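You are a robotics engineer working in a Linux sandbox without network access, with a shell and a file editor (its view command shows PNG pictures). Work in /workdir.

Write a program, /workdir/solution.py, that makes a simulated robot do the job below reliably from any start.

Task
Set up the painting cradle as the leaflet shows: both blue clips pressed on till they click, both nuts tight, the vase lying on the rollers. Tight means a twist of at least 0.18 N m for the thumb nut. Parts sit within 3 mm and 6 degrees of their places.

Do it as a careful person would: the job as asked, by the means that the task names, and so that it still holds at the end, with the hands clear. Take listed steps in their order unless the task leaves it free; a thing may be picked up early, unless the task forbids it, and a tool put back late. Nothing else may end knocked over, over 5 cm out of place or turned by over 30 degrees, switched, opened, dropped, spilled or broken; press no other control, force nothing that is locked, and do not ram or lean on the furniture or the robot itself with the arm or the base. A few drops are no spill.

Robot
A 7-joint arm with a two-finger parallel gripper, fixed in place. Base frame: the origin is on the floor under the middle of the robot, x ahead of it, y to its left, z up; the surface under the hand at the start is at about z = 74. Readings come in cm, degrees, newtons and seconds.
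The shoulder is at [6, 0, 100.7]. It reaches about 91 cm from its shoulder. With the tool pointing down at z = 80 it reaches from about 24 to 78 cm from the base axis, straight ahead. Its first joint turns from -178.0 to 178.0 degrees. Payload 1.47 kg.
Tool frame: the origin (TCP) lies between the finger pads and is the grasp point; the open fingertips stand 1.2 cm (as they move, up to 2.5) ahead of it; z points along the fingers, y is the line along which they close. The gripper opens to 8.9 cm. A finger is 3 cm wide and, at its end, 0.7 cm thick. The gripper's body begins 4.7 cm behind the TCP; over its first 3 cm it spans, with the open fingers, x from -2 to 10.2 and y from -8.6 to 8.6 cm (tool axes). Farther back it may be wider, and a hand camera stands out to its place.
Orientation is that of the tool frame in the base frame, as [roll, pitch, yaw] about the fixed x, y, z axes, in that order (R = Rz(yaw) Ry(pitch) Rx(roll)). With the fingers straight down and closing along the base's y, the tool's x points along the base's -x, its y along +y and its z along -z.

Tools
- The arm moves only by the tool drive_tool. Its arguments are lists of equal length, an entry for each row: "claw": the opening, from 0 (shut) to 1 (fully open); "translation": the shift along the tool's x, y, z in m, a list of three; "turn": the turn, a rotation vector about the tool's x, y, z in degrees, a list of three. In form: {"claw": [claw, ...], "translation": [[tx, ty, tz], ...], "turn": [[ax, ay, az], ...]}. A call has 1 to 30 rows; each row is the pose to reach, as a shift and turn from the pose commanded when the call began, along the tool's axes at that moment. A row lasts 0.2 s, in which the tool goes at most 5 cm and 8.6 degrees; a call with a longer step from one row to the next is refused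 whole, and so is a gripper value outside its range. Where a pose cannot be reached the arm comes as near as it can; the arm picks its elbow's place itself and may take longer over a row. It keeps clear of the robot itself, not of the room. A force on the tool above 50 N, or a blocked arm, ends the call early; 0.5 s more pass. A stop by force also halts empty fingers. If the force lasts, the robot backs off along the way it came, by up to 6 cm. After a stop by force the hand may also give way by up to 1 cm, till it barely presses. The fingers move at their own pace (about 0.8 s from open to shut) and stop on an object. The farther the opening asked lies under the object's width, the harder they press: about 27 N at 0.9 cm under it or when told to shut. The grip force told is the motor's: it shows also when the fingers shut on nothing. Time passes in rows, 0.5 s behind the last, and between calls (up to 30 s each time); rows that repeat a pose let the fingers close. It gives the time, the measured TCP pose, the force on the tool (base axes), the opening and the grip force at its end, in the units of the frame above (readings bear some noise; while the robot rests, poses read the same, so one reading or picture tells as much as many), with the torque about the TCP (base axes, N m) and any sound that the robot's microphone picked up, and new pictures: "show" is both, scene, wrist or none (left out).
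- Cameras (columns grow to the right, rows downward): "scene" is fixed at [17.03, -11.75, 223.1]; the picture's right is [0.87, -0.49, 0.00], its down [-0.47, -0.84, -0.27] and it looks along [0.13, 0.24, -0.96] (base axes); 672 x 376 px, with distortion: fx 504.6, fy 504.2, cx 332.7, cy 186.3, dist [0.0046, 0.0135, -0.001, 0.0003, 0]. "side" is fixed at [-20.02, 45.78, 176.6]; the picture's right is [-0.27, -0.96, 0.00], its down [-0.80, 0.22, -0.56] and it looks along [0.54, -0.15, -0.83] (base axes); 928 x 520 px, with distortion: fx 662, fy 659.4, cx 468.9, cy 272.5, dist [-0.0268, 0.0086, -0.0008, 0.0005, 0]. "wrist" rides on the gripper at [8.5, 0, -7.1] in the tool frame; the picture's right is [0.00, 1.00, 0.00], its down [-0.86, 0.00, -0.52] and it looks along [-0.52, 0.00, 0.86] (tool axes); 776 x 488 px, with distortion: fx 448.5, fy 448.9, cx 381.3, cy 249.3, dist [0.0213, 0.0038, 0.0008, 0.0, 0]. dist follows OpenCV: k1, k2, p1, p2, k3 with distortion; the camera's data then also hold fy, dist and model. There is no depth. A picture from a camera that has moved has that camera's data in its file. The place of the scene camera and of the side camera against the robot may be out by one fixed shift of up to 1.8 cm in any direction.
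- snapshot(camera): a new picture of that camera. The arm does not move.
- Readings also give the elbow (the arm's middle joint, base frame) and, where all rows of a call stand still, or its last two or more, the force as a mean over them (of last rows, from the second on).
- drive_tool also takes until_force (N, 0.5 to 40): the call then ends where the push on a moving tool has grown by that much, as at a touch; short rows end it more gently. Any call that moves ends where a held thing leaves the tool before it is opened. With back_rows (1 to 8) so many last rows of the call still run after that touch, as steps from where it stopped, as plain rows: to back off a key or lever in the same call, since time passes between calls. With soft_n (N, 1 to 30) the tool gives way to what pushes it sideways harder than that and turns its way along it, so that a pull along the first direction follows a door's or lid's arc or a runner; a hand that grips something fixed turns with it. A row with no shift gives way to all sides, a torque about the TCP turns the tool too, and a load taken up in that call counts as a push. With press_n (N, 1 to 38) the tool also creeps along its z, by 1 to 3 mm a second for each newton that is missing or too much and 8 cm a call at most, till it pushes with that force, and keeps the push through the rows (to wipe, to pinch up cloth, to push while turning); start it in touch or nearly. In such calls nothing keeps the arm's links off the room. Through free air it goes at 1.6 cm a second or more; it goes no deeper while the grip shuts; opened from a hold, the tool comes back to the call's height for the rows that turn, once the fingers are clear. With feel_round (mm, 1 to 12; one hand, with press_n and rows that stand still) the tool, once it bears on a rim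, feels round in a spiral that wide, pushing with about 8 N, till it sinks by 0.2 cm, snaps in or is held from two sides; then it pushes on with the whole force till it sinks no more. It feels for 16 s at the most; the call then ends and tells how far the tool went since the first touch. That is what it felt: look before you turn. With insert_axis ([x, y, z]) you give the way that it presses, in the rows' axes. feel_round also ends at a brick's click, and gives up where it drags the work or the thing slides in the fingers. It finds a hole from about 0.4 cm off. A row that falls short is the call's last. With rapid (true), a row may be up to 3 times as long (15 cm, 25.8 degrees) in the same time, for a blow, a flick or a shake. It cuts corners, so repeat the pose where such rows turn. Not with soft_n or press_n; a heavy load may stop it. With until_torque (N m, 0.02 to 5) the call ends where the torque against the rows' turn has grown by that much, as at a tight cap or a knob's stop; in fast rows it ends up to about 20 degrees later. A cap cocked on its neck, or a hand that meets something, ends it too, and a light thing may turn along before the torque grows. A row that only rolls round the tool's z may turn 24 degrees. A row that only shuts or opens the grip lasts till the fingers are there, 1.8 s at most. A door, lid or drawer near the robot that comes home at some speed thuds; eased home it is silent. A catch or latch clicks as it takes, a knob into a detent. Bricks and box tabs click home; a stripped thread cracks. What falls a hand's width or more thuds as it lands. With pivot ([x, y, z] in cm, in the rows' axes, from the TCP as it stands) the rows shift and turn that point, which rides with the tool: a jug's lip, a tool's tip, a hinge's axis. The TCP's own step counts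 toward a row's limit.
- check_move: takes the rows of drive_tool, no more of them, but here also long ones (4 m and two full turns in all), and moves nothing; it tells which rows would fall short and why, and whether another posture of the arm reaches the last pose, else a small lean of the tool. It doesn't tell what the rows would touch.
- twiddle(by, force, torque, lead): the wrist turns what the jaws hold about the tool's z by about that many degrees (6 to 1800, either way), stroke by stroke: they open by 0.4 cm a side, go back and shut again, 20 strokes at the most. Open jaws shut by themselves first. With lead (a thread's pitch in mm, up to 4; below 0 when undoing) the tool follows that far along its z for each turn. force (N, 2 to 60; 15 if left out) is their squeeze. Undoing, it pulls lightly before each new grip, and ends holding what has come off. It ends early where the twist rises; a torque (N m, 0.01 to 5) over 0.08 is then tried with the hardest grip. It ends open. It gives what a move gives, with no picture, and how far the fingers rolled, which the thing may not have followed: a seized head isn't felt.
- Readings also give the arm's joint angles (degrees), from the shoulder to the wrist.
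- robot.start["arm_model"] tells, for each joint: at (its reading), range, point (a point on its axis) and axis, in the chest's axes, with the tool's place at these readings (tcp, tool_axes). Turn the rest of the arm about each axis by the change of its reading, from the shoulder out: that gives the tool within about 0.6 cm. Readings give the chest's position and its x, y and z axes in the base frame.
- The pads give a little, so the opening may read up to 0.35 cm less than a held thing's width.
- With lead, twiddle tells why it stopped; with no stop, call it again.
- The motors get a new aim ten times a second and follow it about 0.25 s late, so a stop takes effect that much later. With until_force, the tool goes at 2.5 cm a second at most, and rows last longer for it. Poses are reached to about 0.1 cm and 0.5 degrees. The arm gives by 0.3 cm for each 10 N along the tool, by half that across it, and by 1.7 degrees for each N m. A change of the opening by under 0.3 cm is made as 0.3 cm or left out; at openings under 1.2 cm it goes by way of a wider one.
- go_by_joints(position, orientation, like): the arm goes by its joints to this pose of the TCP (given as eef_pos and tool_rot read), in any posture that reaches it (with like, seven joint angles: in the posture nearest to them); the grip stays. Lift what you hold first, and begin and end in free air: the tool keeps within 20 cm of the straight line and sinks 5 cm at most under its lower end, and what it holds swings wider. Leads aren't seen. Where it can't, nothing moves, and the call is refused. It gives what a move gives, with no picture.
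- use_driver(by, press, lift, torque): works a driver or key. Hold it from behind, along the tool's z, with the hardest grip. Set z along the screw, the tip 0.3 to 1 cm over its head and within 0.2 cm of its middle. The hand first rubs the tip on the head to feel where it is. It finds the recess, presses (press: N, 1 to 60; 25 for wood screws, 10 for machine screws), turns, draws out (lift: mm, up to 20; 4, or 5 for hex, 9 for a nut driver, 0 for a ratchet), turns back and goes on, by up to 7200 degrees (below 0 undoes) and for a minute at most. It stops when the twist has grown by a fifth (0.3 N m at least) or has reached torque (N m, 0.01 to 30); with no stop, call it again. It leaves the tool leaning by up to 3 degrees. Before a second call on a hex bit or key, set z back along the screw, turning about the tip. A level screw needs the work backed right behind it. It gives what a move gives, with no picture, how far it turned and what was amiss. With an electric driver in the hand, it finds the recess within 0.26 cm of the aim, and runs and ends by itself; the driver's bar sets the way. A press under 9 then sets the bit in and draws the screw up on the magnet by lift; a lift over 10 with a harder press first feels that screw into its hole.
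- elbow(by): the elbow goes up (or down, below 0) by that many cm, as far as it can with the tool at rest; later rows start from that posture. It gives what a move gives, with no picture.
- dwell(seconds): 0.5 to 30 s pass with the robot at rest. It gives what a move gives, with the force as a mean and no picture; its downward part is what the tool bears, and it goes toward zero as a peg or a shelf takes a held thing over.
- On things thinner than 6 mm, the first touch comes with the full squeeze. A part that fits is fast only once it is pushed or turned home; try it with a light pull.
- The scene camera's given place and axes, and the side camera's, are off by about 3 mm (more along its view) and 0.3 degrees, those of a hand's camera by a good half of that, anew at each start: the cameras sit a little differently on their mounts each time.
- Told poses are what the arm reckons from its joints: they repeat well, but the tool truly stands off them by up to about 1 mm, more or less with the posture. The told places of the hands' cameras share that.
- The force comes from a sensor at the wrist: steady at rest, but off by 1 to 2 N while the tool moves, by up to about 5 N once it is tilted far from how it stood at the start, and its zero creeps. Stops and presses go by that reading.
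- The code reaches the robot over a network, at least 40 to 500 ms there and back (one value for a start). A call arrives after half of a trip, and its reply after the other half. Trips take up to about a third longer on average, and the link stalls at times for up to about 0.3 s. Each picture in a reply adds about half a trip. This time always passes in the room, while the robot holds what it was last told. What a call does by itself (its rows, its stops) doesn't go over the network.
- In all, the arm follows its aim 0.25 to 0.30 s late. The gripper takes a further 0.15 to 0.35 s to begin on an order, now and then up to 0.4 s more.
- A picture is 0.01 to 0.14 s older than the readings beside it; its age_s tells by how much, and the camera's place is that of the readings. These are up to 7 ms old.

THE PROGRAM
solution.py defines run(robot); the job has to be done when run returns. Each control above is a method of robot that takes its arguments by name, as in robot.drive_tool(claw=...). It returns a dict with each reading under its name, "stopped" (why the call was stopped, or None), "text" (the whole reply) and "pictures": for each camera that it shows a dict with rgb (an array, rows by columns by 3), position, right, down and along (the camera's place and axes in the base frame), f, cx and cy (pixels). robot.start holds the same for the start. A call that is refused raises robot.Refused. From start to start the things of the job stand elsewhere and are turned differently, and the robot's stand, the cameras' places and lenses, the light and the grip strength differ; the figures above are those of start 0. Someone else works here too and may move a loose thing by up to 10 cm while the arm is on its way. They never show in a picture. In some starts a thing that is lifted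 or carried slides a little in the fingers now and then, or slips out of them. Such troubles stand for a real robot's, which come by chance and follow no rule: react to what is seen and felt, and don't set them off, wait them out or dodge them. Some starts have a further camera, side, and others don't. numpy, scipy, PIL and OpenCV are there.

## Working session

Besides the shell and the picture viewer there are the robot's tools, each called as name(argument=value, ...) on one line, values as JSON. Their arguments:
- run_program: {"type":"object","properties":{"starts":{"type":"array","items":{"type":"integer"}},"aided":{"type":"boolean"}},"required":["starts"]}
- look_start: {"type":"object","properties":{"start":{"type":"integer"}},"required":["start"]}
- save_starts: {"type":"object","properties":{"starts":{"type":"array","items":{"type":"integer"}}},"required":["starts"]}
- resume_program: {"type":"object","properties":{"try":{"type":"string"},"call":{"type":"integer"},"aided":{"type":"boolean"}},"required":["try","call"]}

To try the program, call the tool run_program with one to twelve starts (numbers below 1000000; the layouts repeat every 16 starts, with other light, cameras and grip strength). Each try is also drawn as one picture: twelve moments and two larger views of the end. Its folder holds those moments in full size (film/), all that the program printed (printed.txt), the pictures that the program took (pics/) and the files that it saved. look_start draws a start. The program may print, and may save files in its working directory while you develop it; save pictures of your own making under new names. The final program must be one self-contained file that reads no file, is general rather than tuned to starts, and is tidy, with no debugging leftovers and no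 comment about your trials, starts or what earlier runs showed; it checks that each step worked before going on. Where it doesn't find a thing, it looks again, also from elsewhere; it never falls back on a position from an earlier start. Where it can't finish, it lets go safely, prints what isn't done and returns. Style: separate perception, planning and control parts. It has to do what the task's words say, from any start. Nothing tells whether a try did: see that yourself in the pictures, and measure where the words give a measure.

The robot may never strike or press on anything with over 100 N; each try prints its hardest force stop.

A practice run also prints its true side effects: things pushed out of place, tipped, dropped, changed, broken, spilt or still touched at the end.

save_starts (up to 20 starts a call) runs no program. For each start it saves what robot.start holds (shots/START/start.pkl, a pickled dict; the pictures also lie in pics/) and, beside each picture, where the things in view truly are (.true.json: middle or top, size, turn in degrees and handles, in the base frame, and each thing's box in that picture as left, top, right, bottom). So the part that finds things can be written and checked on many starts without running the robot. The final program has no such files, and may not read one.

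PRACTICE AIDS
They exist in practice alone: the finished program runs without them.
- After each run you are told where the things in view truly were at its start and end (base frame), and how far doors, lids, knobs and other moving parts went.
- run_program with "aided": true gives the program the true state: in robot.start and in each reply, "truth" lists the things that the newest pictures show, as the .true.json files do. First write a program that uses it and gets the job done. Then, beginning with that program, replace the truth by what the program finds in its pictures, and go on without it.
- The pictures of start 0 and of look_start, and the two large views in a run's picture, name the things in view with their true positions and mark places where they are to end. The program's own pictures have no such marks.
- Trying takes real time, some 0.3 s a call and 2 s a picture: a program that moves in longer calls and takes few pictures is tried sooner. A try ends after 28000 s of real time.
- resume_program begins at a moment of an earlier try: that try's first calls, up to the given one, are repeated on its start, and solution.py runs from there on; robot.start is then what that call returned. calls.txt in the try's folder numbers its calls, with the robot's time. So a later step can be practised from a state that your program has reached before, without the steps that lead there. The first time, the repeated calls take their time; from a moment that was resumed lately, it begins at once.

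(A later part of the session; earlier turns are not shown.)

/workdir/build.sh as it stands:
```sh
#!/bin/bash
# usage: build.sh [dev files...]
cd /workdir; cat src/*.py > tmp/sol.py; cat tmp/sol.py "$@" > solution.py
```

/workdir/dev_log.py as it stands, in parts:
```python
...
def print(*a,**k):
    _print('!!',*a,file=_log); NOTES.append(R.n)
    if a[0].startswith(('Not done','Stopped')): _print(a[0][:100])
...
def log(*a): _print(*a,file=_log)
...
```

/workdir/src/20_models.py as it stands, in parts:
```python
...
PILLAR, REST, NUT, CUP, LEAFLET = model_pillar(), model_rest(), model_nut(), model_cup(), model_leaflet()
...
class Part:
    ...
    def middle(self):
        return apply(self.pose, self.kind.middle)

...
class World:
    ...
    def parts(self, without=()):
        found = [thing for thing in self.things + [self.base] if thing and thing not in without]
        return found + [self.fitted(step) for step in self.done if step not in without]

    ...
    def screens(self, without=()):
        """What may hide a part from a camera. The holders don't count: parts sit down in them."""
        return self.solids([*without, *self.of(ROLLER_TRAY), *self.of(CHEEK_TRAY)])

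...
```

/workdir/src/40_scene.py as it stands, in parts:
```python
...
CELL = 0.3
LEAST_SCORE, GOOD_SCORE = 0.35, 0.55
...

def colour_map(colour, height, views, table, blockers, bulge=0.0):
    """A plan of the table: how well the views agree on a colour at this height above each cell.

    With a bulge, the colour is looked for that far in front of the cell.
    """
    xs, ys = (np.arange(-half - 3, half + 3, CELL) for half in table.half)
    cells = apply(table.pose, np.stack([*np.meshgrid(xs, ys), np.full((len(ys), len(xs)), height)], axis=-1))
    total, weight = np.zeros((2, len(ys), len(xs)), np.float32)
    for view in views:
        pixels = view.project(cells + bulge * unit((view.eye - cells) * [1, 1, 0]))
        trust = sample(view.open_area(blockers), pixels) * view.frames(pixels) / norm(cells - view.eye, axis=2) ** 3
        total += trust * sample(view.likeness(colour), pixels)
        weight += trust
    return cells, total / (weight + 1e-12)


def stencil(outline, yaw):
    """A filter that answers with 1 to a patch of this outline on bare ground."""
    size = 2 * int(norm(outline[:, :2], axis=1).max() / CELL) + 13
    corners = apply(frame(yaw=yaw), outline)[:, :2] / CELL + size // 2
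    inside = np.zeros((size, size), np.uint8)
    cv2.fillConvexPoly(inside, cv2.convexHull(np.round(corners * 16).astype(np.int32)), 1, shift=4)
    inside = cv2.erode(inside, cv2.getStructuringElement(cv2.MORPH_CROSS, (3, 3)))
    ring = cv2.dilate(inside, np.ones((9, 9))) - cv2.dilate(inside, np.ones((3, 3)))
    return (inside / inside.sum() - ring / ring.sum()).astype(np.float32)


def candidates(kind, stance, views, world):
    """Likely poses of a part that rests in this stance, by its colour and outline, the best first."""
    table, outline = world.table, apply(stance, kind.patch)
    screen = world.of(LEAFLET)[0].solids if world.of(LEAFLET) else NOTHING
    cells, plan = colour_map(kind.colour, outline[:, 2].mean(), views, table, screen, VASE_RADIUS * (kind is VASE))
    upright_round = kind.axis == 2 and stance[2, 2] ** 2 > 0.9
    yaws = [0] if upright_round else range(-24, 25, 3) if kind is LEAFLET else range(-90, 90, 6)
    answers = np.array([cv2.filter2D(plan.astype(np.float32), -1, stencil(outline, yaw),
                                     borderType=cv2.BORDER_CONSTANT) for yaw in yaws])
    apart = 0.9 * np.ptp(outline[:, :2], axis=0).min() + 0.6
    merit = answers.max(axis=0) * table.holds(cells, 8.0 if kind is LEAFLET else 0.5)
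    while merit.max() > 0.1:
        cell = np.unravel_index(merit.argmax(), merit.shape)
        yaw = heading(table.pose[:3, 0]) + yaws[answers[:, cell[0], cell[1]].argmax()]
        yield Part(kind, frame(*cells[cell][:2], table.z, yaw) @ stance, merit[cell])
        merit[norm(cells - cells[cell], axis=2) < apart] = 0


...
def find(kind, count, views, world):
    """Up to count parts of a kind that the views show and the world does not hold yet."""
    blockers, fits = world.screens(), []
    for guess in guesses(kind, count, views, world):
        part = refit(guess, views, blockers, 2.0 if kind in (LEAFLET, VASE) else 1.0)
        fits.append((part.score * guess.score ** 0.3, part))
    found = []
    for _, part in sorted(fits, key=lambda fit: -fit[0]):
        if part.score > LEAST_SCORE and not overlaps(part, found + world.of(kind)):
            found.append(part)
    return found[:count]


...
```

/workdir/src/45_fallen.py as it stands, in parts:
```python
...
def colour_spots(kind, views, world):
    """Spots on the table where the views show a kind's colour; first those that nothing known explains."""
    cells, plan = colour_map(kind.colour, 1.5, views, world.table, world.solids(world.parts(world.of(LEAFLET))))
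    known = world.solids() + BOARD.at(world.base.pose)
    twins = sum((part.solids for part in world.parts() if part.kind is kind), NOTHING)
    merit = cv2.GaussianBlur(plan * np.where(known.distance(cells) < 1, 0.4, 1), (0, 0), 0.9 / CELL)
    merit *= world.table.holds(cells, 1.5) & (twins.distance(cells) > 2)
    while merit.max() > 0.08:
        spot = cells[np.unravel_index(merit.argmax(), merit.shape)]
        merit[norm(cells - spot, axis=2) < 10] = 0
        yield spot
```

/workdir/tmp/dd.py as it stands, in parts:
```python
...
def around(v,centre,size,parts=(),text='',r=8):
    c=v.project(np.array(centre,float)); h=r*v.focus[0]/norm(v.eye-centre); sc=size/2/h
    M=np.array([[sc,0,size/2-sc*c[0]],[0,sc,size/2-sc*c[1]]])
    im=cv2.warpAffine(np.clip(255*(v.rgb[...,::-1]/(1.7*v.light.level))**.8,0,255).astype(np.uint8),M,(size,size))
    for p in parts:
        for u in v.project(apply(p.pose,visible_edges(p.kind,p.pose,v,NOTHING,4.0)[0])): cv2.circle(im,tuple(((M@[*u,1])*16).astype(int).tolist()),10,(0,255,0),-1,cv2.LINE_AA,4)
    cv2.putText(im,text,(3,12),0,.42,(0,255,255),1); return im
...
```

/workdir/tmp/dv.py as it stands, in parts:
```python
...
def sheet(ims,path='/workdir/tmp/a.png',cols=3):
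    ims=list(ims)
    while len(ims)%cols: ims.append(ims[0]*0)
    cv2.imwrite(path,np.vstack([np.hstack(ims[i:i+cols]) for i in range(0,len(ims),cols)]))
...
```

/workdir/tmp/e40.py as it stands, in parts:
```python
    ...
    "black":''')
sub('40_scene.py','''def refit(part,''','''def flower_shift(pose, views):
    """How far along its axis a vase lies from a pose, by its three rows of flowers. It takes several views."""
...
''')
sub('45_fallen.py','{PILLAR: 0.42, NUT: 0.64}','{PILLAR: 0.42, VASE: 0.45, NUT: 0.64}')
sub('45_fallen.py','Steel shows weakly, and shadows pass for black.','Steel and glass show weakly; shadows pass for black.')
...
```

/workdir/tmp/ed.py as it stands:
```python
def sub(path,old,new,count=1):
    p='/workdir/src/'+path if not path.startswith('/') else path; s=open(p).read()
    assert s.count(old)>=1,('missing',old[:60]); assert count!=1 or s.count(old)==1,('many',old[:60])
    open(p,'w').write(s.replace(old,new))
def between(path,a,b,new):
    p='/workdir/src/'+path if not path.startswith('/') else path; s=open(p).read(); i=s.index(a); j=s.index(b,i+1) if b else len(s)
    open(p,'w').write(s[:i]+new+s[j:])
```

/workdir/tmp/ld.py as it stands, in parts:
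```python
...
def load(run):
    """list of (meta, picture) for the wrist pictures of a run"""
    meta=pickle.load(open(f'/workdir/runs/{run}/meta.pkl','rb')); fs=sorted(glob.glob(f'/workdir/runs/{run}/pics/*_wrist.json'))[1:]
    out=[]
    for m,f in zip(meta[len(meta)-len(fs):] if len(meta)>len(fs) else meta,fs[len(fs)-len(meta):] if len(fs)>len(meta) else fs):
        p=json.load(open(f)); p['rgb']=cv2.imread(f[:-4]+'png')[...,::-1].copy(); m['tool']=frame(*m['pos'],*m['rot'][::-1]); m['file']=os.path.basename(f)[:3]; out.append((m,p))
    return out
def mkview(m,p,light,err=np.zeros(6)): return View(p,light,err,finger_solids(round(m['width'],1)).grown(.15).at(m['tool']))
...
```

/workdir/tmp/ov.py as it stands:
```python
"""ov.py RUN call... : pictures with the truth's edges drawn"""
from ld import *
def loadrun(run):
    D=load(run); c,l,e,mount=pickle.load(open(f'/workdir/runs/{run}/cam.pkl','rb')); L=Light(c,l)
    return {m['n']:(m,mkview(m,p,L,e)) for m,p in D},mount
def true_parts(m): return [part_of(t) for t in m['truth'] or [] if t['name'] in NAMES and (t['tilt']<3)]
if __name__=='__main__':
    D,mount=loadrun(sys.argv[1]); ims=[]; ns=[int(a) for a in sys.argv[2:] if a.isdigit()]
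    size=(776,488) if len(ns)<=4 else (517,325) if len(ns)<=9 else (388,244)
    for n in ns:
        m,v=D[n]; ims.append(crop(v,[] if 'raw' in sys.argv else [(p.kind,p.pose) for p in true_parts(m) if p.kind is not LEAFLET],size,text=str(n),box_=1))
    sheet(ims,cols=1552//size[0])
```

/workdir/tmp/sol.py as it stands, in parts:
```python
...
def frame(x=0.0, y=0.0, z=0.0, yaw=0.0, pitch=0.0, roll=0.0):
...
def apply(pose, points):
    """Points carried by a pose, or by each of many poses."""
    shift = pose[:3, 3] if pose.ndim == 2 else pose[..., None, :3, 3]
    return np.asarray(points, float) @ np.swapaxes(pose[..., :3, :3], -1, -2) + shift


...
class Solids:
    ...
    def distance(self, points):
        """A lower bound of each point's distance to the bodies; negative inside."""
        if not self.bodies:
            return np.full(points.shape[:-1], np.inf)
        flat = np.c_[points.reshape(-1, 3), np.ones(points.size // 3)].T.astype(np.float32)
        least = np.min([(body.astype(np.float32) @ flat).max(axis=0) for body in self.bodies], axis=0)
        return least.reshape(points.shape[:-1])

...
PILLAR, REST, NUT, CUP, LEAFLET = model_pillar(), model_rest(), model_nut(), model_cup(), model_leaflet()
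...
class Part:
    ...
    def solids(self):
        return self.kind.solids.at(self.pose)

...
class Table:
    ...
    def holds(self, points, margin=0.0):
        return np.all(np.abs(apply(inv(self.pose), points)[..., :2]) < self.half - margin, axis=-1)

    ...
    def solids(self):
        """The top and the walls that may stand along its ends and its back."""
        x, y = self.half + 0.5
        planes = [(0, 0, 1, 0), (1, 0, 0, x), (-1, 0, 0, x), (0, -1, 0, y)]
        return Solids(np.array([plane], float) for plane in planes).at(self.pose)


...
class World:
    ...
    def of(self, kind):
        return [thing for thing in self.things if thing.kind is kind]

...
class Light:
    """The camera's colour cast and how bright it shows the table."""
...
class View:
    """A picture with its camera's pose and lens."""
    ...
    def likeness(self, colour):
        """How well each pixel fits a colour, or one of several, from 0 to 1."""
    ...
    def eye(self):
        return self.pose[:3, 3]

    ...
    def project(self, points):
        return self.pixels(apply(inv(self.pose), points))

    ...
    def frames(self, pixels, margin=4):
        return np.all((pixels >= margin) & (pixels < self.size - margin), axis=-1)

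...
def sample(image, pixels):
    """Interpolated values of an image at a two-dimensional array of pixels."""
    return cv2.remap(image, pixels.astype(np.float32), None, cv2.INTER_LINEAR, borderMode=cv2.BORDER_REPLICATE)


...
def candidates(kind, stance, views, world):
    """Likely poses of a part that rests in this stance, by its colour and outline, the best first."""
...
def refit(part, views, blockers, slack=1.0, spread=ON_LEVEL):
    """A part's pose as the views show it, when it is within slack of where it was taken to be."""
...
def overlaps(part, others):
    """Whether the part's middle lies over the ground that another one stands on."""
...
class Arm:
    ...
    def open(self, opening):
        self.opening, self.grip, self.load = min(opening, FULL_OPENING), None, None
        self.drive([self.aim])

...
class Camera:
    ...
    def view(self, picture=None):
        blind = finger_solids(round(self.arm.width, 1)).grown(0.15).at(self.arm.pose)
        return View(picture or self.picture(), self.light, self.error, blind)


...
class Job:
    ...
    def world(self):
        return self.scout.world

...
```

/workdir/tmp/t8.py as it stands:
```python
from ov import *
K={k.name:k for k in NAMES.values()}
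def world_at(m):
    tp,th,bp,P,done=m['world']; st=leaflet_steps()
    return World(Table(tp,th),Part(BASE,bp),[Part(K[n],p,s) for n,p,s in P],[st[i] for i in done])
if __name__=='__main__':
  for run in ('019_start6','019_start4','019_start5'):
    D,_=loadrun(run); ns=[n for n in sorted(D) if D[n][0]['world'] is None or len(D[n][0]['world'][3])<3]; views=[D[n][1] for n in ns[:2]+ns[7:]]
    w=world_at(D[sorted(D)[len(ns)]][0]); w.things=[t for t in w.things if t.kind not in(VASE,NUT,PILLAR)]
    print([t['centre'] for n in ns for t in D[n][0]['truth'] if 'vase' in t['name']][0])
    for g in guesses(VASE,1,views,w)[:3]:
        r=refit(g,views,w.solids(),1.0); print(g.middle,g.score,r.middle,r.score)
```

```bash
cd /workdir; sed -n 1,230p src/30_view.py
```

```text
# ======================================================================
# Perception: pictures and model fits
# ======================================================================

# Per colour: its palest and its fullest tint, as log(R/G) and log(B/G) after white balance,
# the tolerance about them, and its range of brightness against the table's.
COLOURS = {
    "table": ((-0.13, 0.06), (-0.16, 0.10), 0.06, (0.35, 1.9)),
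    "board": ((0.18, -0.24), (0.36, -0.56), 0.10, (0.15, 2.0)),
    "beech": ((0.14, -0.24), (0.27, -0.50), 0.09, (0.15, 2.0)),
    "walnut": ((0.18, -0.13), (0.45, -0.36), 0.09, (0.10, 0.9)),
    "red": ((0.55, -0.12), (1.30, -0.35), 0.22, (0.15, 2.0)),
    "blue": ((-0.30, 0.30), (-0.75, 0.65), 0.15, (0.15, 2.0)),
    "green": ((-0.35, -0.22), (-1.50, -0.90), 0.22, (0.00, 1.5)),
    "purple": ((0.10, 0.45), (0.50, 1.00), 0.22, (0.15, 1.5)),
    "yellow": ((0.10, -0.65), (0.30, -1.60), 0.18, (0.60, 3.0)),
    "black": ((-0.05, 0.03), (0.03, -0.04), 0.14, (0.00, 0.5)),
    "white": ((-0.03, 0.02), (0.06, -0.06), 0.06, (0.35, 3.0)),
    "steel": ((-0.02, 0.01), (0.05, -0.06), 0.07, (0.55, 3.0)),
    "paper": ((-0.02, 0.01), (0.05, -0.07), 0.07, (0.65, 3.0)),
}
TABLE_TINT = np.array([-0.143, 0.08])


def tints(rgb):
    logs = np.log(rgb + 3)
    return logs[..., [0, 2]] - logs[..., 1:2]


def disc(radius):
    return cv2.getStructuringElement(cv2.MORPH_ELLIPSE, (2 * radius + 1, 2 * radius + 1))


@dataclass
class Light:
    """The camera's colour cast and how bright it shows the table."""
    cast: np.ndarray = field(default_factory=lambda: np.zeros(2))
    level: float = 110.0


class View:
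    """A picture with its camera's pose and lens."""

    def __init__(self, picture, light, mount_error=np.zeros(6), blind=Solids()):
        self.rgb = cv2.GaussianBlur(picture["rgb"].astype(np.float32), (0, 0), 0.8)
        self.size = np.array(self.rgb.shape[1::-1])
        self.focus = np.array([picture["f"], picture.get("fy", picture["f"])], float)
        self.centre = np.array([picture["cx"], picture["cy"]], float)
        self.lens = np.array(picture.get("dist", np.zeros(5)), float)
        self.told = np.eye(4)
        axes = np.array([picture["right"], picture["down"], picture["along"]], float).T
        self.told[:3, :3] = Rotation.from_matrix(axes).as_matrix()
        self.told[:3, 3] = picture["position"]
        self.pose = self.told @ nudge(mount_error)
        self.light, self.blind, self.maps = light, blind, {}

    def likeness(self, colour):
        """How well each pixel fits a colour, or one of several, from 0 to 1."""
        if colour == "any":
            return np.full(self.rgb.shape[:2], 0.8, np.float32)
        if " " in colour:
            return np.max([self.likeness(name) for name in colour.split()], axis=0)
        if colour not in self.maps:
            pale, full, tolerance, (dark, bright) = COLOURS[colour]
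            smooth = cv2.GaussianBlur(self.rgb, (0, 0), 0.7)
            tint = (tints(smooth) - self.light.cast) * np.clip((250 - smooth.max(axis=2, keepdims=True)) / 15, 0, 1)
            tint, line = tint - pale, np.subtract(full, pale)
            off = norm(tint - np.clip(tint @ line / (line @ line), 0, 1)[..., None] * line, axis=2)
            level = smooth.mean(axis=2) / self.light.level
            lit = np.clip(0.5 + np.minimum(level - dark, bright - level) / 0.15, 0, 1)
            likeness = (np.clip(1.5 - off / tolerance, 0, 1) * lit).astype(np.float32)
            if colour == "purple":      # painted in strips, with flowers on them
                likeness = cv2.morphologyEx(likeness, cv2.MORPH_CLOSE, disc(8))
            self.maps[colour] = likeness
        return self.maps[colour]

    @property
    def eye(self):
        return self.pose[:3, 3]

    def pixels(self, points):
        """Pixels of points that are given in the camera's frame."""
        x, y = np.moveaxis(points[..., :2] / np.maximum(points[..., 2:], 0.5), -1, 0)
        k1, k2, p1, p2, k3 = self.lens
        r2 = np.minimum(x * x + y * y, 2.0)
        gain = 1 + r2 * (k1 + r2 * (k2 + r2 * k3))
        bent = [x * gain + 2 * p1 * x * y + p2 * (r2 + 2 * x * x), y * gain + p1 * (r2 + 2 * y * y) + 2 * p2 * x * y]
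        return np.stack(bent, axis=-1) * self.focus + self.centre

    def project(self, points):
        return self.pixels(apply(inv(self.pose), points))

    def rays(self, pixels):
        matrix = np.array([[self.focus[0], 0, self.centre[0]], [0, self.focus[1], self.centre[1]], [0, 0, 1]])
        flat = cv2.undistortPoints(np.asarray(pixels, float).reshape(-1, 1, 2), matrix, self.lens)[:, 0]
        return np.c_[flat, np.ones(len(flat))] @ self.pose[:3, :3].T

    def on_level(self, pixels, z):
        """Where the rays through these pixels meet a height."""
        rays = self.rays(pixels)
        return self.eye + rays * ((z - self.eye[2]) / np.minimum(rays[:, 2], -1e-3))[:, None]

    def frames(self, pixels, margin=4):
        return np.all((pixels >= margin) & (pixels < self.size - margin), axis=-1)

    def sees(self, points, blockers=Solids(), margin=4):
        return self.frames(self.project(points), margin) & ~(self.blind + blockers).hide(self.eye, points)

    def open_area(self, blockers):
        """A picture that is 0 where the fingers or the blockers show, else 1."""
        if blockers not in self.maps:
            grid = np.stack(np.meshgrid(*(np.arange(3, size, 6) for size in self.size)), axis=-1)
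            hidden = (self.blind + blockers).hide(self.eye, self.eye + 200 * self.rays(grid))
            area = cv2.erode((~hidden).reshape(grid.shape[:2]).astype(np.float32), np.ones((3, 3)))
            self.maps[blockers] = cv2.resize(area, tuple(self.size.tolist()))
        return self.maps[blockers]


def sample(image, pixels):
    """Interpolated values of an image at a two-dimensional array of pixels."""
    return cv2.remap(image, pixels.astype(np.float32), None, cv2.INTER_LINEAR, borderMode=cv2.BORDER_REPLICATE)


def visible_edges(kind, pose, view, blockers, spacing):
    """Points on the edges that the view shows, in the part's frame.

    Returns the points, their directions with the part on the left, and which of them
    should have another colour on the right.
    """
    edges, eye = kind.edges if abs(pose[2, 2]) > 0.9 else kind.tipped_edges, apply(inv(pose), view.eye)
    along = unit(edges.end - edges.start)
    left, right = dot(edges.left, eye - edges.start) > 0, dot(edges.right, eye - edges.start) > 0
    rim = (left != right) & (dot(np.cross(edges.left, edges.right), along) > 0)
    shown = np.flatnonzero(rim | (left & right & (edges.style != OUTLINE)))
    ends = [np.clip(view.project(apply(pose, p[shown])), -400, 1200) for p in (edges.start, edges.end)]
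    marks = np.r_[0, np.cumsum(norm(ends[1] - ends[0], axis=1))]
    spots = np.arange(spacing / 2, marks[-1], spacing)
    which = np.searchsorted(marks, spots) - 1
    share = ((spots - marks[which]) / np.diff(marks)[which])[:, None]
    which = shown[which]
    points = edges.start[which] * (1 - share) + edges.end[which] * share
    keep = view.sees(apply(pose, points), blockers)
    if len(kind.bodies) > 1:
        keep &= ~kind.solids.grown(-0.07).hide(eye, points)
    directions = along[which] * np.where(left[which], 1, -1)[:, None]
    return points[keep], directions[keep], (rim | (edges.style == BORDER))[which][keep]


def outward_normals(view, to_camera, points, directions):
    """Pixels of edge points, and the unit vectors across the edges, away from the part."""
    pixels = view.pixels(apply(to_camera, points))
    tangent = unit(view.pixels(apply(to_camera, points + 0.01 * directions)) - pixels)
    return pixels, tangent[..., ::-1] * [-1, 1]


@dataclass
class Matches:
    """Model points and the picture's edges that they belong to."""
    view: View
    points: np.ndarray
    pixels: np.ndarray
    normals: np.ndarray
    weights: np.ndarray

    def misses(self, to_camera):
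        return dot(self.view.pixels(apply(to_camera, self.points)) - self.pixels, self.normals)


def match_edges(kind, pose, view, blockers, reach, spacing=4.0):
    """Looks across each visible model edge, up to reach pixels, for the part's edge."""
    points, directions, outer = visible_edges(kind, pose, view, blockers, spacing)
    if not len(points):
        return Matches(view, points, np.zeros((0, 2)), np.zeros((0, 2)), np.zeros(0))
    pixels, normals = outward_normals(view, inv(view.pose) @ pose, points, directions)
    offsets = np.arange(-reach - 3, reach + 3.01, 0.5)
    line = pixels[:, None] + offsets[:, None] * normals[:, None]
    aside = 1.5 * normals[:, None, ::-1] * [-1, 1]
    colours = sum(sample(view.rgb, line + k * aside) for k in (-1, 0, 1)) / 3
    likeness = sample(view.likeness(kind.colour), line)
    slope = norm(colours[:, 4:] - colours[:, :-4], axis=2)
    before, here, after = slope[:, 3:-5], slope[:, 4:-4], slope[:, 5:-3]
    inside, outside, offsets = likeness[:, :-12], likeness[:, 12:], offsets[6:-6]
    strength = here / (here + 5 + 0.05 * colours[:, 6:-6].mean(axis=2))
    merit = strength * (here >= np.maximum(before, after))
    merit *= np.where(outer[:, None], inside * (1 - 0.6 * outside), 0.6 * np.maximum(inside, outside))
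    merit *= view.frames(line[:, 6:-6], 2)
    best = np.arange(len(points)), np.argmax(merit * np.exp(-0.5 * (offsets / reach) ** 2), axis=1)
    bend = np.minimum(before[best] - 2 * here[best] + after[best], -1e-6)
    found = offsets[best[1]] + np.clip(0.25 * (before[best] - after[best]) / bend, -0.25, 0.25)
    return Matches(view, points, pixels + found[:, None] * normals, normals, merit[best])


def robust_solve(misses, weights, start, spread, tolerance):
    """Least squares that discounts outliers and keeps each unknown near zero by its spread."""
    x, spread = np.array(start, float), np.asarray(spread, float)
    now = misses(x)
    slopes = np.stack([(misses(x + 1e-3 * e) - now) / 1e-3 for e in np.eye(len(x))], axis=1) * spread
    step = np.zeros(len(x))
    for scale in (3, 2, 1.4, 1, 1):
        trust = weights / (1 + ((now + slopes @ step) / (scale * tolerance)) ** 2) ** 2 / tolerance ** 2
        normal = slopes.T @ (slopes * trust[:, None]) + np.eye(len(x))
        step = -np.linalg.solve(normal, slopes.T @ (trust * now) + x / spread)
    return x + step * spread


# How far a fit may shift and turn a part, along and about the room's axes.
ON_LEVEL = (3.0, 3.0, 1e-4, 1e-4, 1e-4, 20.0)
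UNTURNED = (3.0, 3.0, 1e-4, 1e-4, 1e-4, 1e-4)
ANY_HEIGHT = (3.0, 3.0, 3.0, 1e-4, 1e-4, 20.0)
FREE = (2.0, 2.0, 2.0, 10.0, 10.0, 10.0)


def fit_pose(part, views, blockers, spread, reaches):
    """Fits a part's edges to pictures, looking for them within ever fewer pixels."""
    axes, x = frame(*part.middle), np.zeros(6)
    local = inv(axes) @ part.pose
    for reach in reaches:
        found = [match_edges(part.kind, axes @ nudge(x) @ local, view, blockers, reach) for view in views]
        weights = np.concatenate([m.weights for m in found])
        if len(weights) < 6:
            return Part(part.kind, part.pose, 0.0)

        def misses(change):
            return np.concatenate([m.misses(inv(m.view.pose) @ axes @ nudge(change) @ local) for m in found])

        x = robust_solve(misses, weights, x, spread, max(0.8, reach / 3))
    score = np.mean(np.minimum(weights / 0.25, 1) * (np.abs(misses(x)) < 1.5))
    return Part(part.kind, axes @ nudge(x) @ local, score, len(weights))
```

```bash
cd /workdir/tmp; export OMP_NUM_THREADS=1 OPENBLAS_NUM_THREADS=1; cat > t40.py <<'EOF'
from dd import *
run='030_start55'
meta=pickle.load(open(f'/workdir/runs/{run}/meta.pkl','rb'))
ns=[m['n'] for m in meta if m['n']<=41]; print(ns)
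cc,l,e,mount=pickle.load(open(f"/workdir/runs/{run}/cam.pkl",'rb')); L=Light(cc,l)
D=load(run); V=[mkview(m,p,L,e) for m,p in D if m['n']<=41]
w=world_at([m for m in meta if m['n']>41][0])
print(w.table.pose,w.table.half)
t=[t for m in meta for t in m['truth'] or [] if t['name']=='rest pillar' and t['centre'][0]<35][0]; print(t)
c=np.array(t['centre']); print(apply(inv(w.table.pose),c))
ims=[around(v,c,200,[],str(n),r=7) for n,v in zip(ns,V) if v.frames(v.project(c))]
print(len(ims)); sheet(ims,cols=6)
EOF
python t40.py
```

```text
[4, 6, 8, 10, 12, 15, 17, 19, 21, 23, 25, 27, 29, 31, 33, 35, 37, 39, 41]
[[-0.     1.    -0.    54.5  ]
 [-1.    -0.     0.     1.5  ]
 [-0.     0.     1.    74.086]
 [ 0.     0.     0.     1.   ]] [60. 29.]
{'name': 'rest pillar', 'centre': [27.6, -7.9, 76.9], 'size': [2.2, 2.2, 5.8], 'yaw': 134.0, 'tilt': 0, 'foot_top_z': [74.0, 79.8]}
[  9.4   -26.9     2.814]
5
```

View /workdir/tmp/a.png

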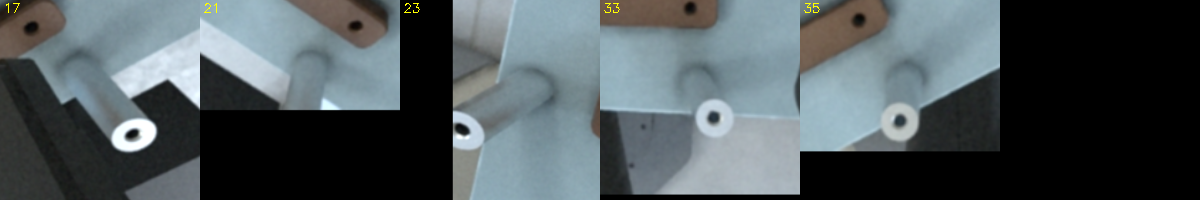

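```bash
cd /workdir/tmp; export OMP_NUM_THREADS=1 OPENBLAS_NUM_THREADS=1; grep -n "PILLAR\b" ../src/20_models.py | head; sed -n '/^class Kind/,/^class Part/p' ../src/20_models.py | head -70; cat >> t40.py <<'EOF'
VV=V[:5]+V[10:]
w.things=[p for p in w.things if p.kind is not PILLAR]
for p in itertools.islice(candidates(PILLAR,frame(),VV,w),10):
    f=refit(p,VV,w.screens(),1.0); print(p.middle.round(1),round(float(p.score),2),f.middle.round(1),round(f.score,2),f.shown,overlaps(p,w.parts()))
tr=Part(PILLAR,frame(27.6,-7.9,w.table.z))
for vs in (VV,V):
  f=refit(tr,vs,w.screens(),1.0); print(f.middle,f.score,f.shown)
ims=[]
for n,v in zip(ns,V):
    if v.frames(v.project(c)):
        v2=View.__new__(View); v2.__dict__.update(v.__dict__); v2.rgb=np.repeat(v.likeness('steel')[...,None],3,2)*1.7*v.light.level
        ims.append(around(v2,c,200,[],str(n),r=7))
sheet(ims,cols=6)
EOF
python t40.py | tail -12
```

```text
172:PILLAR, REST, NUT, CUP, LEAFLET = model_pillar(), model_rest(), model_nut(), model_cup(), model_leaflet()
178:         (VASE, 1), (NUT, 2), (PILLAR, 2)]
186:    if kind in (ROLLER, PILLAR):
249:            + [Step(PILLAR, frame(s * STUD_X, STUD_Y, BASE_TOP), STUD_TOP - BASE_TOP) for s in sides]
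class Kind:
    """A kind of part. Its origin is under its middle, x runs along a long part."""
    name: str
    colour: str
    edges: Edges
    bodies: list
    holds: list = ()
    axis: int = None            # the axis that it is round about
    patch: np.ndarray = None    # the corners of what shows of its colour, if not all its edges
    stances: list = (AS_LAID_OUT,)      # how it can be put on the table, the most useful way first
    tipped_edges: Edges = None  # what shows when it does not stand, if that is more

    def __post_init__(self):
        self.patch = self.edges.start if self.patch is None else self.patch
        self.tipped_edges = self.tipped_edges or self.edges
        self.solids = Solids.around(self.bodies)
        self.corners = np.vstack(self.bodies)
        self.middle = (self.corners.min(axis=0) + self.corners.max(axis=0)) / 2
        self.skin = np.vstack([skin_points(body) for body in self.bodies])

    def resting(self, stance, spot, yaw):
        """The pose in which it rests in a stance with its middle over a spot."""
        pose = stance @ frame(*-self.middle)
        return frame(*spot, yaw) @ shifted(pose, z=-apply(pose, self.corners)[:, 2].min())


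def skin_points(body, spacing=1.2):
    """Evenly spread points on the edges of a convex body."""
    pairs = {tuple(sorted(pair)) for face in ConvexHull(body).simplices
             for pair in itertools.combinations(face, 2)}
    points = np.vstack([np.linspace(body[i], body[j], int(norm(body[i] - body[j]) / spacing) + 2)
                        for i, j in sorted(pairs)])
    return points[np.unique(np.round(points / spacing), axis=0, return_index=True)[1]]


BASE_TOP, POCKET_FLOOR, STUD_TOP = 2.0, 1.0, 10.1
CRADLE_Y, CHEEK_X, NOTCH_X, CHEEK_TOP, AXLE_Z = 2.2, 7.5, 2.2, 5.9, 4.6
STUD_X, STUD_Y, CUP_X, CUP_Y = 11.0, -6.2, 12.1, 4.0
CLIP_SKIRT, ROLLER_RADIUS, VASE_RADIUS, SLOT_FLOOR = 1.1, 1.4, 2.5, 0.8
VASE_FACETS, FLOWER_ROWS = 2.42, (1.5, 2.45, 3.39)      # the radius across its flats; heights above its foot


def model_base():
    edges = loft([oblong(14.97, 8.47, z, 0.8) for z in (POCKET_FLOOR, BASE_TOP)])
    throat, styles = BASE_TOP - 0.2, [BORDER, OUTLINE, OUTLINE]
    for x, half_x, half_y in ((-CHEEK_X, 0.65, 4.58), (CHEEK_X, 0.65, 4.58), (0, 5.6, 2.85)):
        edges += loft([oblong(half_x + e, half_y + e, z, 0, x, CRADLE_Y)
                       for e, z in ((0, POCKET_FLOOR), (0, throat), (0.2, BASE_TOP))], styles, hollow=True)
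    edges += lathe([(1.87, POCKET_FLOOR), (1.87, throat), (2.07, BASE_TOP)], styles, CUP_X, CUP_Y, True)
    strips = [((-15, 15), (-8.5, -2.4)), ((-15, 15), (6.8, 8.5)), ((-15, -8.2), (-3, 7)),
              ((-6.8, -5.6), (-3, 7)), ((5.6, 6.8), (-3, 7)), ((8.2, 10.2), (-3, 7))]
    bodies = [box(xs, ys, (0, throat)) for xs, ys in strips]
    bodies += [drum([(0.3, BASE_TOP), (0.3, STUD_TOP)], x, STUD_Y) for x in (-STUD_X, STUD_X)]
    return Kind("cradle base", "board", edges, bodies)


def model_pan():
    edges = loft([oblong(5.43, 2.7, z, 0.57) for z in (0, 1.8)]) + patch(oblong(5.2, 2.47, 1.8, 0.35), style=CREASE)
    return Kind("drip pan", "white", edges, [box((-5.45, 5.45), (-2.7, 2.7), (0, 1.8))],
                holds_along(1.45, 5.4, 3.2) + [Hold((x, 0, 0.9), 5.4, 1.0) for x in (-3.6, 3.6)],
                stances=(AS_LAID_OUT, ON_END))


def model_cheek():
    top, low, bevel = CHEEK_TOP, AXLE_Z - 0.4, 0.3
    lands = [(NOTCH_X + 0.45, 4.5), (-NOTCH_X + 0.45, NOTCH_X - 0.45), (-4.5, -NOTCH_X - 0.45)]
    profile, bodies = [(-4.5, 0), (4.5, 0)], [box((-4.5, 4.5), (-0.6, 0.6), (0, low))]
    for index, (left, right) in enumerate(lands):
        land = [(right, low), (right, top - bevel), (right - bevel, top),
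                (left + bevel, top), (left, top - bevel), (left, low)]
[ 56.1 -37.8  77. ] 0.87 [ 56.1 -37.7  77. ] 0.92 115 False
[81.  -6.6 77. ] 0.74 [81.2 -6.6 77. ] 0.38 25 False
[80.1 12.3 77. ] 0.73 [80.2 12.2 77. ] 0.34 30 False
[ 26.1 -30.   77. ] 0.67 [ 26.8 -29.6  77. ] 0.22 34 False
[80.4  7.2 77. ] 0.66 [80.5  7.4 77. ] 0.32 27 False
[81.  -2.4 77. ] 0.65 [81. -3. 77.] 0.33 27 False
[80.7  3.3 77. ] 0.64 [80.6  2.9 77. ] 0.43 27 False
[82.5 58.2 77. ] 0.54 [82.2 58.3 77. ] 0.38 22 False
[ 81.  -57.9  77. ] 0.53 [ 81.3 -57.8  77. ] 0.39 12 False
[ 26.4 -25.2  77. ] 0.52 [ 26.8 -25.4  77. ] 0.33 50 False
[27.599 -8.093 76.986] 0.9022727 54
[27.634 -8.084 76.986] 0.7682383834447676 103
```

View /workdir/tmp/a.png

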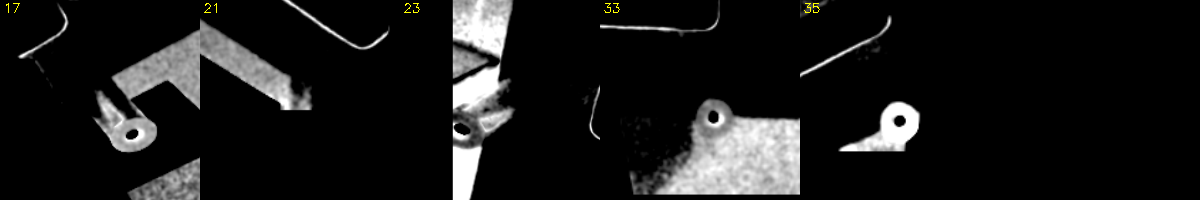

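```bash
cd /workdir; sed -n '/^def model_pillar/,/^def model_rest/p;/^def model_nut/,/^def model_leaflet/p;/^STOCK/,/^class Step/p' src/20_models.py
```

```text
def model_pillar():
    """Of bright steel; while it stands, its side mirrors the table and only the top shows well."""
    profile = [(1.1, 0), (1.1, 5.8)]
    top = patch(circle(1.1, 5.8)) + patch(circle(0.34, 5.8), hole=True)
    holds = [Hold((0, 0, 4.9), 2.2), Hold((0, 0, 3.4), 2.2, 1.0)]
    return Kind("rest pillar", "steel", top + top.at(frame(z=5.8, roll=180)), [drum(profile)], holds, 2,
                circle(1.1, 5.8), (AS_LAID_OUT, ON_END), lathe(profile, [CREASE] * 2))


def model_rest():
def model_nut():
    profile = [(1.27, 0), (1.27, 1.36), (0.65, 1.8)]
    return Kind("thumb nut", "black", lathe(profile), [drum(profile)], [Hold((0, 0, 0.9), 2.54)], 2,
                stances=(AS_LAID_OUT, ON_END))


def model_cup():
    profile = [(1.8, 0), (1.8, 4.8)]
    edges = lathe(profile) + lathe([(1.62, 0.5), (1.62, 4.8)], hollow=True)
    holds = [Hold((0, 0, 3.9), 3.6), Hold((0, 0, 1.5), 3.6, 2.0)]
    return Kind("brush cup", "green", edges, [drum(profile)], holds, 2, circle(1.64, 4.8), (AS_LAID_OUT, ON_END))


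def model_vase():
    """The painted band round its foot, which shows well, and the clear glass, which shows faintly."""
    paint = lathe([(VASE_RADIUS, 0.55), (VASE_RADIUS, 4.0)])
    profile = [(VASE_RADIUS, 0), (VASE_RADIUS, 8.4), (1.45, 10.6), (2.0, 12.1)]
    bodies = [drum(profile[:3]), drum(profile[2:])]
    vase = Kind("vase", "purple", paint, bodies, [Hold((0, 0, 5.8), 2 * VASE_RADIUS)], 2, circle(1.3, 2.2),
                (AS_LAID_OUT, ON_END))
    return vase, Kind("vase's glass", "any", lathe(profile), bodies, axis=2)


def model_leaflet():
STOCK = [(CHEEK_TRAY, 1), (CHEEK, 2), (ROLLER_TRAY, 1), (ROLLER, 2), (REST, 1), (CUP, 1), (PAN, 1), (CLIP, 2),
         (VASE, 1), (NUT, 2), (PILLAR, 2)]


@lru_cache(maxsize=None)
def symmetries(kind):
    if kind.axis is None:
        return np.array([frame(), frame(yaw=180)])
    turns = [nudge(angle * np.eye(6)[3 + kind.axis]) for angle in range(0, 360, 6)]
    if kind in (ROLLER, PILLAR):
        turns += [turn @ frame(*kind.middle, pitch=180) @ frame(*-kind.middle) for turn in turns]
    return np.array(turns)


def equivalents(kind, poses):
    """The poses that are the same to a part as a pose, or as any of several."""
    return (np.reshape(poses, (-1, 1, 4, 4)) @ symmetries(kind)).reshape(-1, 4, 4)


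@dataclass(eq=False)
class Part:
    kind: Kind
    pose: np.ndarray
    score: float = 1.0      # the share of its visible edges that the pictures bore out
    shown: int = 0          # how many points on those edges were in view
    confirmed: bool = False     # a close look from all sides has borne out where it was thought to be

    @cached_property
    def solids(self):
        return self.kind.solids.at(self.pose)

    @property
    def middle(self):
        return apply(self.pose, self.kind.middle)

    @property
    def corners(self):
        return apply(self.pose, self.kind.corners)

    def tilt_from(self, stance):
        """How far it is from resting in a stance; what makes no difference to its shape does not count."""
        ups = equivalents(self.kind, stance)[:, 2, :3]
        return np.degrees(np.arccos(np.clip(ups @ self.pose[2, :3], -1, 1).max()))

    def miss(self, other):
        """How far it stands out of the room that another pose of it fills."""
        return other.solids.distance(self.corners).max()

    def sits_as(self, meant):
        slack = 0.2 if self.kind in (ROLLER, VASE) else 0.35       # the others are held by their guides
        return norm(self.middle - meant.middle) < slack and self.miss(meant) < 0.5 and self.tilt_from(meant.pose) < 10


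@dataclass(eq=False)
class Step:
```

```bash
cd /workdir/tmp; export OMP_NUM_THREADS=1 OPENBLAS_NUM_THREADS=1; cat ed.py; cat t8.py | head -40; python - <<'EOF'
import re,glob,collections,ast
S=collections.defaultdict(list)
for f in glob.glob('/workdir/runs/0[23]*/log.txt'):
    for l in open(f):
        m=re.match(r'\s+@(\d+) find ([a-z ]+) (\[.*\])',l)
        if m and int(m.group(1))<70:
            for p,s in ast.literal_eval(m.group(3)): S[m.group(2)].append(s)
for k,v in S.items(): print(k,len(v),sorted(v)[:8])
EOF
```

```text
def sub(path,old,new,count=1):
    p='/workdir/src/'+path if not path.startswith('/') else path; s=open(p).read()
    assert s.count(old)>=1,('missing',old[:60]); assert count!=1 or s.count(old)==1,('many',old[:60])
    open(p,'w').write(s.replace(old,new))
def between(path,a,b,new):
    p='/workdir/src/'+path if not path.startswith('/') else path; s=open(p).read(); i=s.index(a); j=s.index(b,i+1) if b else len(s)
    open(p,'w').write(s[:i]+new+s[j:])
from ov import *
K={k.name:k for k in NAMES.values()}
def world_at(m):
    tp,th,bp,P,done=m['world']; st=leaflet_steps()
    return World(Table(tp,th),Part(BASE,bp),[Part(K[n],p,s) for n,p,s in P],[st[i] for i in done])
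if __name__=='__main__':
  for run in ('019_start6','019_start4','019_start5'):
    D,_=loadrun(run); ns=[n for n in sorted(D) if D[n][0]['world'] is None or len(D[n][0]['world'][3])<3]; views=[D[n][1] for n in ns[:2]+ns[7:]]
    w=world_at(D[sorted(D)[len(ns)]][0]); w.things=[t for t in w.things if t.kind not in(VASE,NUT,PILLAR)]
    print([t['centre'] for n in ns for t in D[n][0]['truth'] if 'vase' in t['name']][0])
    for g in guesses(VASE,1,views,w)[:3]:
        r=refit(g,views,w.solids(),1.0); print(g.middle,g.score,r.middle,r.score)
leaflet 27 [0.59, 0.62, 0.63, 0.67, 0.68, 0.69, 0.71, 0.71]
cradle base 27 [0.79, 0.81, 0.84, 0.86, 0.87, 0.87, 0.88, 0.89]
cheek holder 27 [0.75, 0.78, 0.82, 0.82, 0.83, 0.84, 0.85, 0.85]
slotted cheek 54 [0.64, 0.67, 0.68, 0.68, 0.69, 0.71, 0.71, 0.71]
roller holder 27 [0.76, 0.79, 0.8, 0.8, 0.81, 0.81, 0.82, 0.82]
rubber roller 54 [0.76, 0.8, 0.83, 0.86, 0.89, 0.89, 0.9, 0.92]
hand rest 27 [0.62, 0.63, 0.64, 0.64, 0.65, 0.65, 0.66, 0.72]
brush cup 27 [0.53, 0.53, 0.54, 0.55, 0.58, 0.61, 0.61, 0.61]
drip pan 27 [0.83, 0.84, 0.85, 0.85, 0.86, 0.86, 0.86, 0.87]
keeper clip 54 [0.77, 0.79, 0.8, 0.8, 0.82, 0.82, 0.83, 0.83]
vase 27 [0.4, 0.41, 0.49, 0.55, 0.55, 0.61, 0.62, 0.62]
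thumb nut 54 [0.84, 0.88, 0.9, 0.9, 0.93, 0.94, 0.95, 0.95]
rest pillar 54 [0.38, 0.45, 0.9, 0.91, 0.92, 0.92, 0.94, 0.94]
```

```bash
cd /workdir/tmp; export OMP_NUM_THREADS=1 OPENBLAS_NUM_THREADS=1; cat > e1.py <<'EOF'
from ed import *
between('40_scene.py','def stencil','def candidates','''def stencil(outline, yaw, bored):
    """A filter that answers with 1 to a patch of this outline on bare ground, if bored with a hole in its middle."""
    half = int(norm(outline[:, :2], axis=1).max() / CELL) + 6
    corners = apply(frame(yaw=yaw), outline)[:, :2] / CELL + half
    inside = np.zeros((2 * half + 1, 2 * half + 1), np.uint8)
    cv2.fillConvexPoly(inside, cv2.convexHull(np.round(corners * 16).astype(np.int32)), 1, shift=4)
    inside = cv2.erode(inside, cv2.getStructuringElement(cv2.MORPH_CROSS, (3, 3)))
    outside = cv2.dilate(inside, np.ones((9, 9))) - cv2.dilate(inside, np.ones((3, 3)))
    if bored:
        inside[half - 1:half + 2, half - 1:half + 2] = 0
        outside[half, half] = 1.5 * outside.sum()
    return (inside / inside.sum() - outside / outside.sum()).astype(np.float32)


''')
sub('40_scene.py','stencil(outline, yaw),\n','stencil(outline, yaw, kind is PILLAR),\n')
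sub('40_scene.py','''    found = []
    for _, part in sorted(fits, key=lambda fit: -fit[0]):
        if part.score > LEAST_SCORE and''','''    found, least = [], 0.65 if kind in (PILLAR, NUT) else LEAST_SCORE    # small rounds are easily mimicked
    for _, part in sorted(fits, key=lambda fit: -fit[0]):
        if part.score > least and''')
EOF
python e1.py; cd ..; ./build.sh dev_log.py; cd tmp; cat > t41.py <<'EOF'
from dd import *
seen=set()
for d in sorted(glob.glob('/workdir/runs/0[23]*'))[::-1]:
    run=os.path.basename(d)
    if not os.path.exists(d+'/cam.pkl'): continue
    meta=pickle.load(open(d+'/meta.pkl','rb'))
    if meta[0]['n']!=4 or not meta[0]['truth']: continue
    lay=int(run.split('start')[1])%16
    if lay in seen and lay!=7: continue
    seen.add(lay)
    cc,l,e,mount=pickle.load(open(d+"/cam.pkl",'rb')); L=Light(cc,l)
    k=[i for i,m in enumerate(meta) if m['world'] and len(m['world'][3])>3][0]
    D=load(run); V=[mkview(m,p,L,e) for m,p in D[:k]]; VV=V[:5]+V[10:19]
    w=world_at(meta[k]); w.things=[p for p in w.things if p.kind is not PILLAR]
    T=np.unique([t['centre'] for m in meta[:19] for t in m['truth'] or [] if t['name']=='rest pillar'],axis=0)
    print(run,[(round(float(p.score),2),'T' if norm(T-p.middle,axis=1).min()<1 else '') for p in itertools.islice(candidates(PILLAR,frame(),VV,w),5)],[round(float(p.score),2) for p in find(PILLAR,2,VV,w)])
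EOF
python t41.py
```

```text
030_start55 [(0.99, 'T'), (0.63, 'T'), (0.54, ''), (0.51, ''), (0.49, '')] [0.92, 0.94]
030_start54 [(0.84, 'T'), (0.84, 'T'), (0.39, ''), (0.38, ''), (0.36, '')] [0.96, 0.9]
030_start50 [(0.9, 'T'), (0.88, 'T'), (0.46, ''), (0.45, ''), (0.35, '')] [0.98, 0.98]
030_start49 [(0.89, 'T'), (0.88, 'T'), (0.56, ''), (0.54, ''), (0.49, '')] [0.96, 0.91]
030_start48 [(0.94, 'T'), (0.82, 'T'), (0.58, ''), (0.49, ''), (0.43, '')] [0.97, 0.99]
029_start60 [(0.93, 'T'), (0.89, 'T'), (0.45, ''), (0.43, ''), (0.43, '')] [1.0, 0.94]
029_start35 [(0.89, 'T'), (0.87, 'T'), (0.51, ''), (0.51, ''), (0.48, '')] [1.0, 0.99]
028_start36 [(0.99, 'T'), (0.95, 'T'), (0.48, ''), (0.4, ''), (0.4, '')] [0.97, 0.92]
027_start13 [(0.93, 'T'), (0.87, 'T'), (0.43, ''), (0.43, ''), (0.42, '')] [1.0, 1.0]
020_start7 [(1.0, 'T'), (0.82, 'T'), (0.56, ''), (0.54, ''), (0.53, '')] [0.97, 0.98]
```

```bash
cd /workdir/tmp; cat > e2.py <<'EOF'
from ed import *
between('40_scene.py','def colour_map','    xs, ys = (np.arange(-half - 3','''def colour_map(colour, height, views, table, blockers, bulge=0.0, margin=-np.inf):
    """A plan of the table: how well the views agree on a colour at this height above each cell.

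    With a bulge, the colour is looked for that far in front of the cell. With a margin, only that
    counts which shows against the table's top, that far from its edge.
    """
''')
sub('40_scene.py','''        total += trust * sample(view.likeness(colour), pixels)
''','''        trust *= table.holds(cells + (cells - view.eye) * height / (view.eye[2] - table.z - height), margin)
        total += trust * sample(view.likeness(colour), pixels)
''')
sub('45_fallen.py','''    cells, plan = colour_map(kind.colour, 1.5, views, world.table, world.solids(world.parts(world.of(LEAFLET))))
''','''    screen = world.solids(world.parts(world.of(LEAFLET)))
    cells, plan = colour_map(kind.colour, 1.5, views, world.table, screen, margin=1.0)
''')
sub('45_fallen.py','''    merit *= world.table.holds(cells, 1.5) & (twins.distance(cells) > 2)
''','''    merit *= twins.distance(cells) > 2
''')
EOF
python e2.py; cd ..; grep -nE "did not get there|go_by|joint [0-9]" runs/030_start55/log.txt | cut -c1-330 | head -14
```

```text
286:  #267 go_by 0  t641 p[12.23,-48.56,108.08] r[179.8,0.0,-82.7] F[-0.1,-0.1,0.2] w8.88 g0.1 J[-84,2,2,96,0,82,0] 
302:  #288 drive 16  t703 p[18.98,48.24,90.86] r[173.4,-6.5,120.8] F[-0.4,-0.5,0.4] w8.88 g0.0 J[175,-37,-91,122,-48,56,-12] out of reach,approached as far as the arm can: row 11 (row 11: joint 1 at its end (1 is at the shoulder); short by 0.4 cm and 9.0 degrees)
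303:  #289 drive 4  t704 p[20.09,47.97,91.16] r[175.7,-6.1,139.3] F[-0.3,-0.5,0.2] w8.88 g0.1 J[175,-44,-90,119,-48,62,-33] out of reach,approached as far as the arm can: row 4 (row 4: joint 1 at its end (1 is at the shoulder); short by 0.1 cm and 3.0 degrees)
308:  #294 go_by 0  t719 p[21.24,46.59,108.1] r[-180.0,-0.2,72.0] F[0.0,0.0,0.2] w8.88 g0.1 J[89,2,-18,96,1,82,-1] 
320:  #307 go_by 0  t759 p[52.7,14.88,108.05] r[-179.9,0.1,17.7] F[-0.1,-0.1,0.0] w8.88 g0.0 J[19,2,-2,96,0,82,0] 
334:  #330 drive 16  t812 p[19.0,48.23,90.86] r[173.4,-6.5,120.4] F[-0.3,-0.5,0.4] w8.88 g0.1 J[175,-37,-91,122,-47,56,-12] out of reach,approached as far as the arm can: row 11 (row 11: joint 1 at its end (1 is at the shoulder); short by 0.4 cm and 9.0 degrees)
335:  #331 drive 4  t814 p[20.01,48.05,91.11] r[175.8,-5.9,138.3] F[-0.3,-0.5,0.3] w8.88 g0.0 J[176,-39,-92,119,-43,59,-35] out of reach,approached as far as the arm can: row 4 (row 4: joint 1 at its end (1 is at the shoulder); short by 0.1 cm and 4.0 degrees)
336:  #332 drive 3  t815 p[20.03,48.0,91.12] r[175.8,-5.9,137.8] F[-0.2,-0.5,0.0] w8.88 g0.1 J[175,-40,-92,119,-44,59,-34] out of reach,approached as far as the arm can: row 1 (row 1: joint 1 at its end (1 is at the shoulder); short by 0.2 cm and 4.0 degrees)
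337:!! a view is left out: the arm did not get there (out of reach)
345:  #337 go_by 0  t837 p[30.69,42.36,108.09] r[180.0,-0.1,59.7] F[0.0,-0.1,0.0] w8.88 g0.1 J[55,2,5,96,0,82,0] 
412:  #394 drive 15  t1026 p[38.07,36.22,106.17] r[179.8,-0.2,48.3] F[0.1,0.0,0.0] w8.88 g0.1 J[54,39,-14,47,-171,-95,176] out of reach,approached as far as the arm can: row 12 (row 12: joint 6,7 at its end (1 is at the shoulder); short by 2.1 cm and 0.0 degrees)
413:  #395 drive 1  t1027 p[38.06,36.22,106.25] r[179.8,-0.1,48.4] F[0.0,-0.1,0.0] w8.88 g0.1 J[54,39,-14,46,-171,-95,176] out of reach,approached as far as the arm can: row 1 (row 1: joint 6,7 at its end (1 is at the shoulder); short by 1.9 cm and 0.0 degrees)
415:!! a view is left out: the arm did not get there (out of reach)
416:  #397 drive 18  t1030 p[45.36,36.7,99.31] r[-179.8,-2.2,43.1] F[0.1,-0.2,0.1] w8.88 g0.0 J[48,57,-23,28,-160,-95,174] out of reach,approached as far as the arm can: row 6 (row 6: joint 6,7 at its end (1 is at the shoulder); short by 1.3 cm and 2.0 degrees)
```

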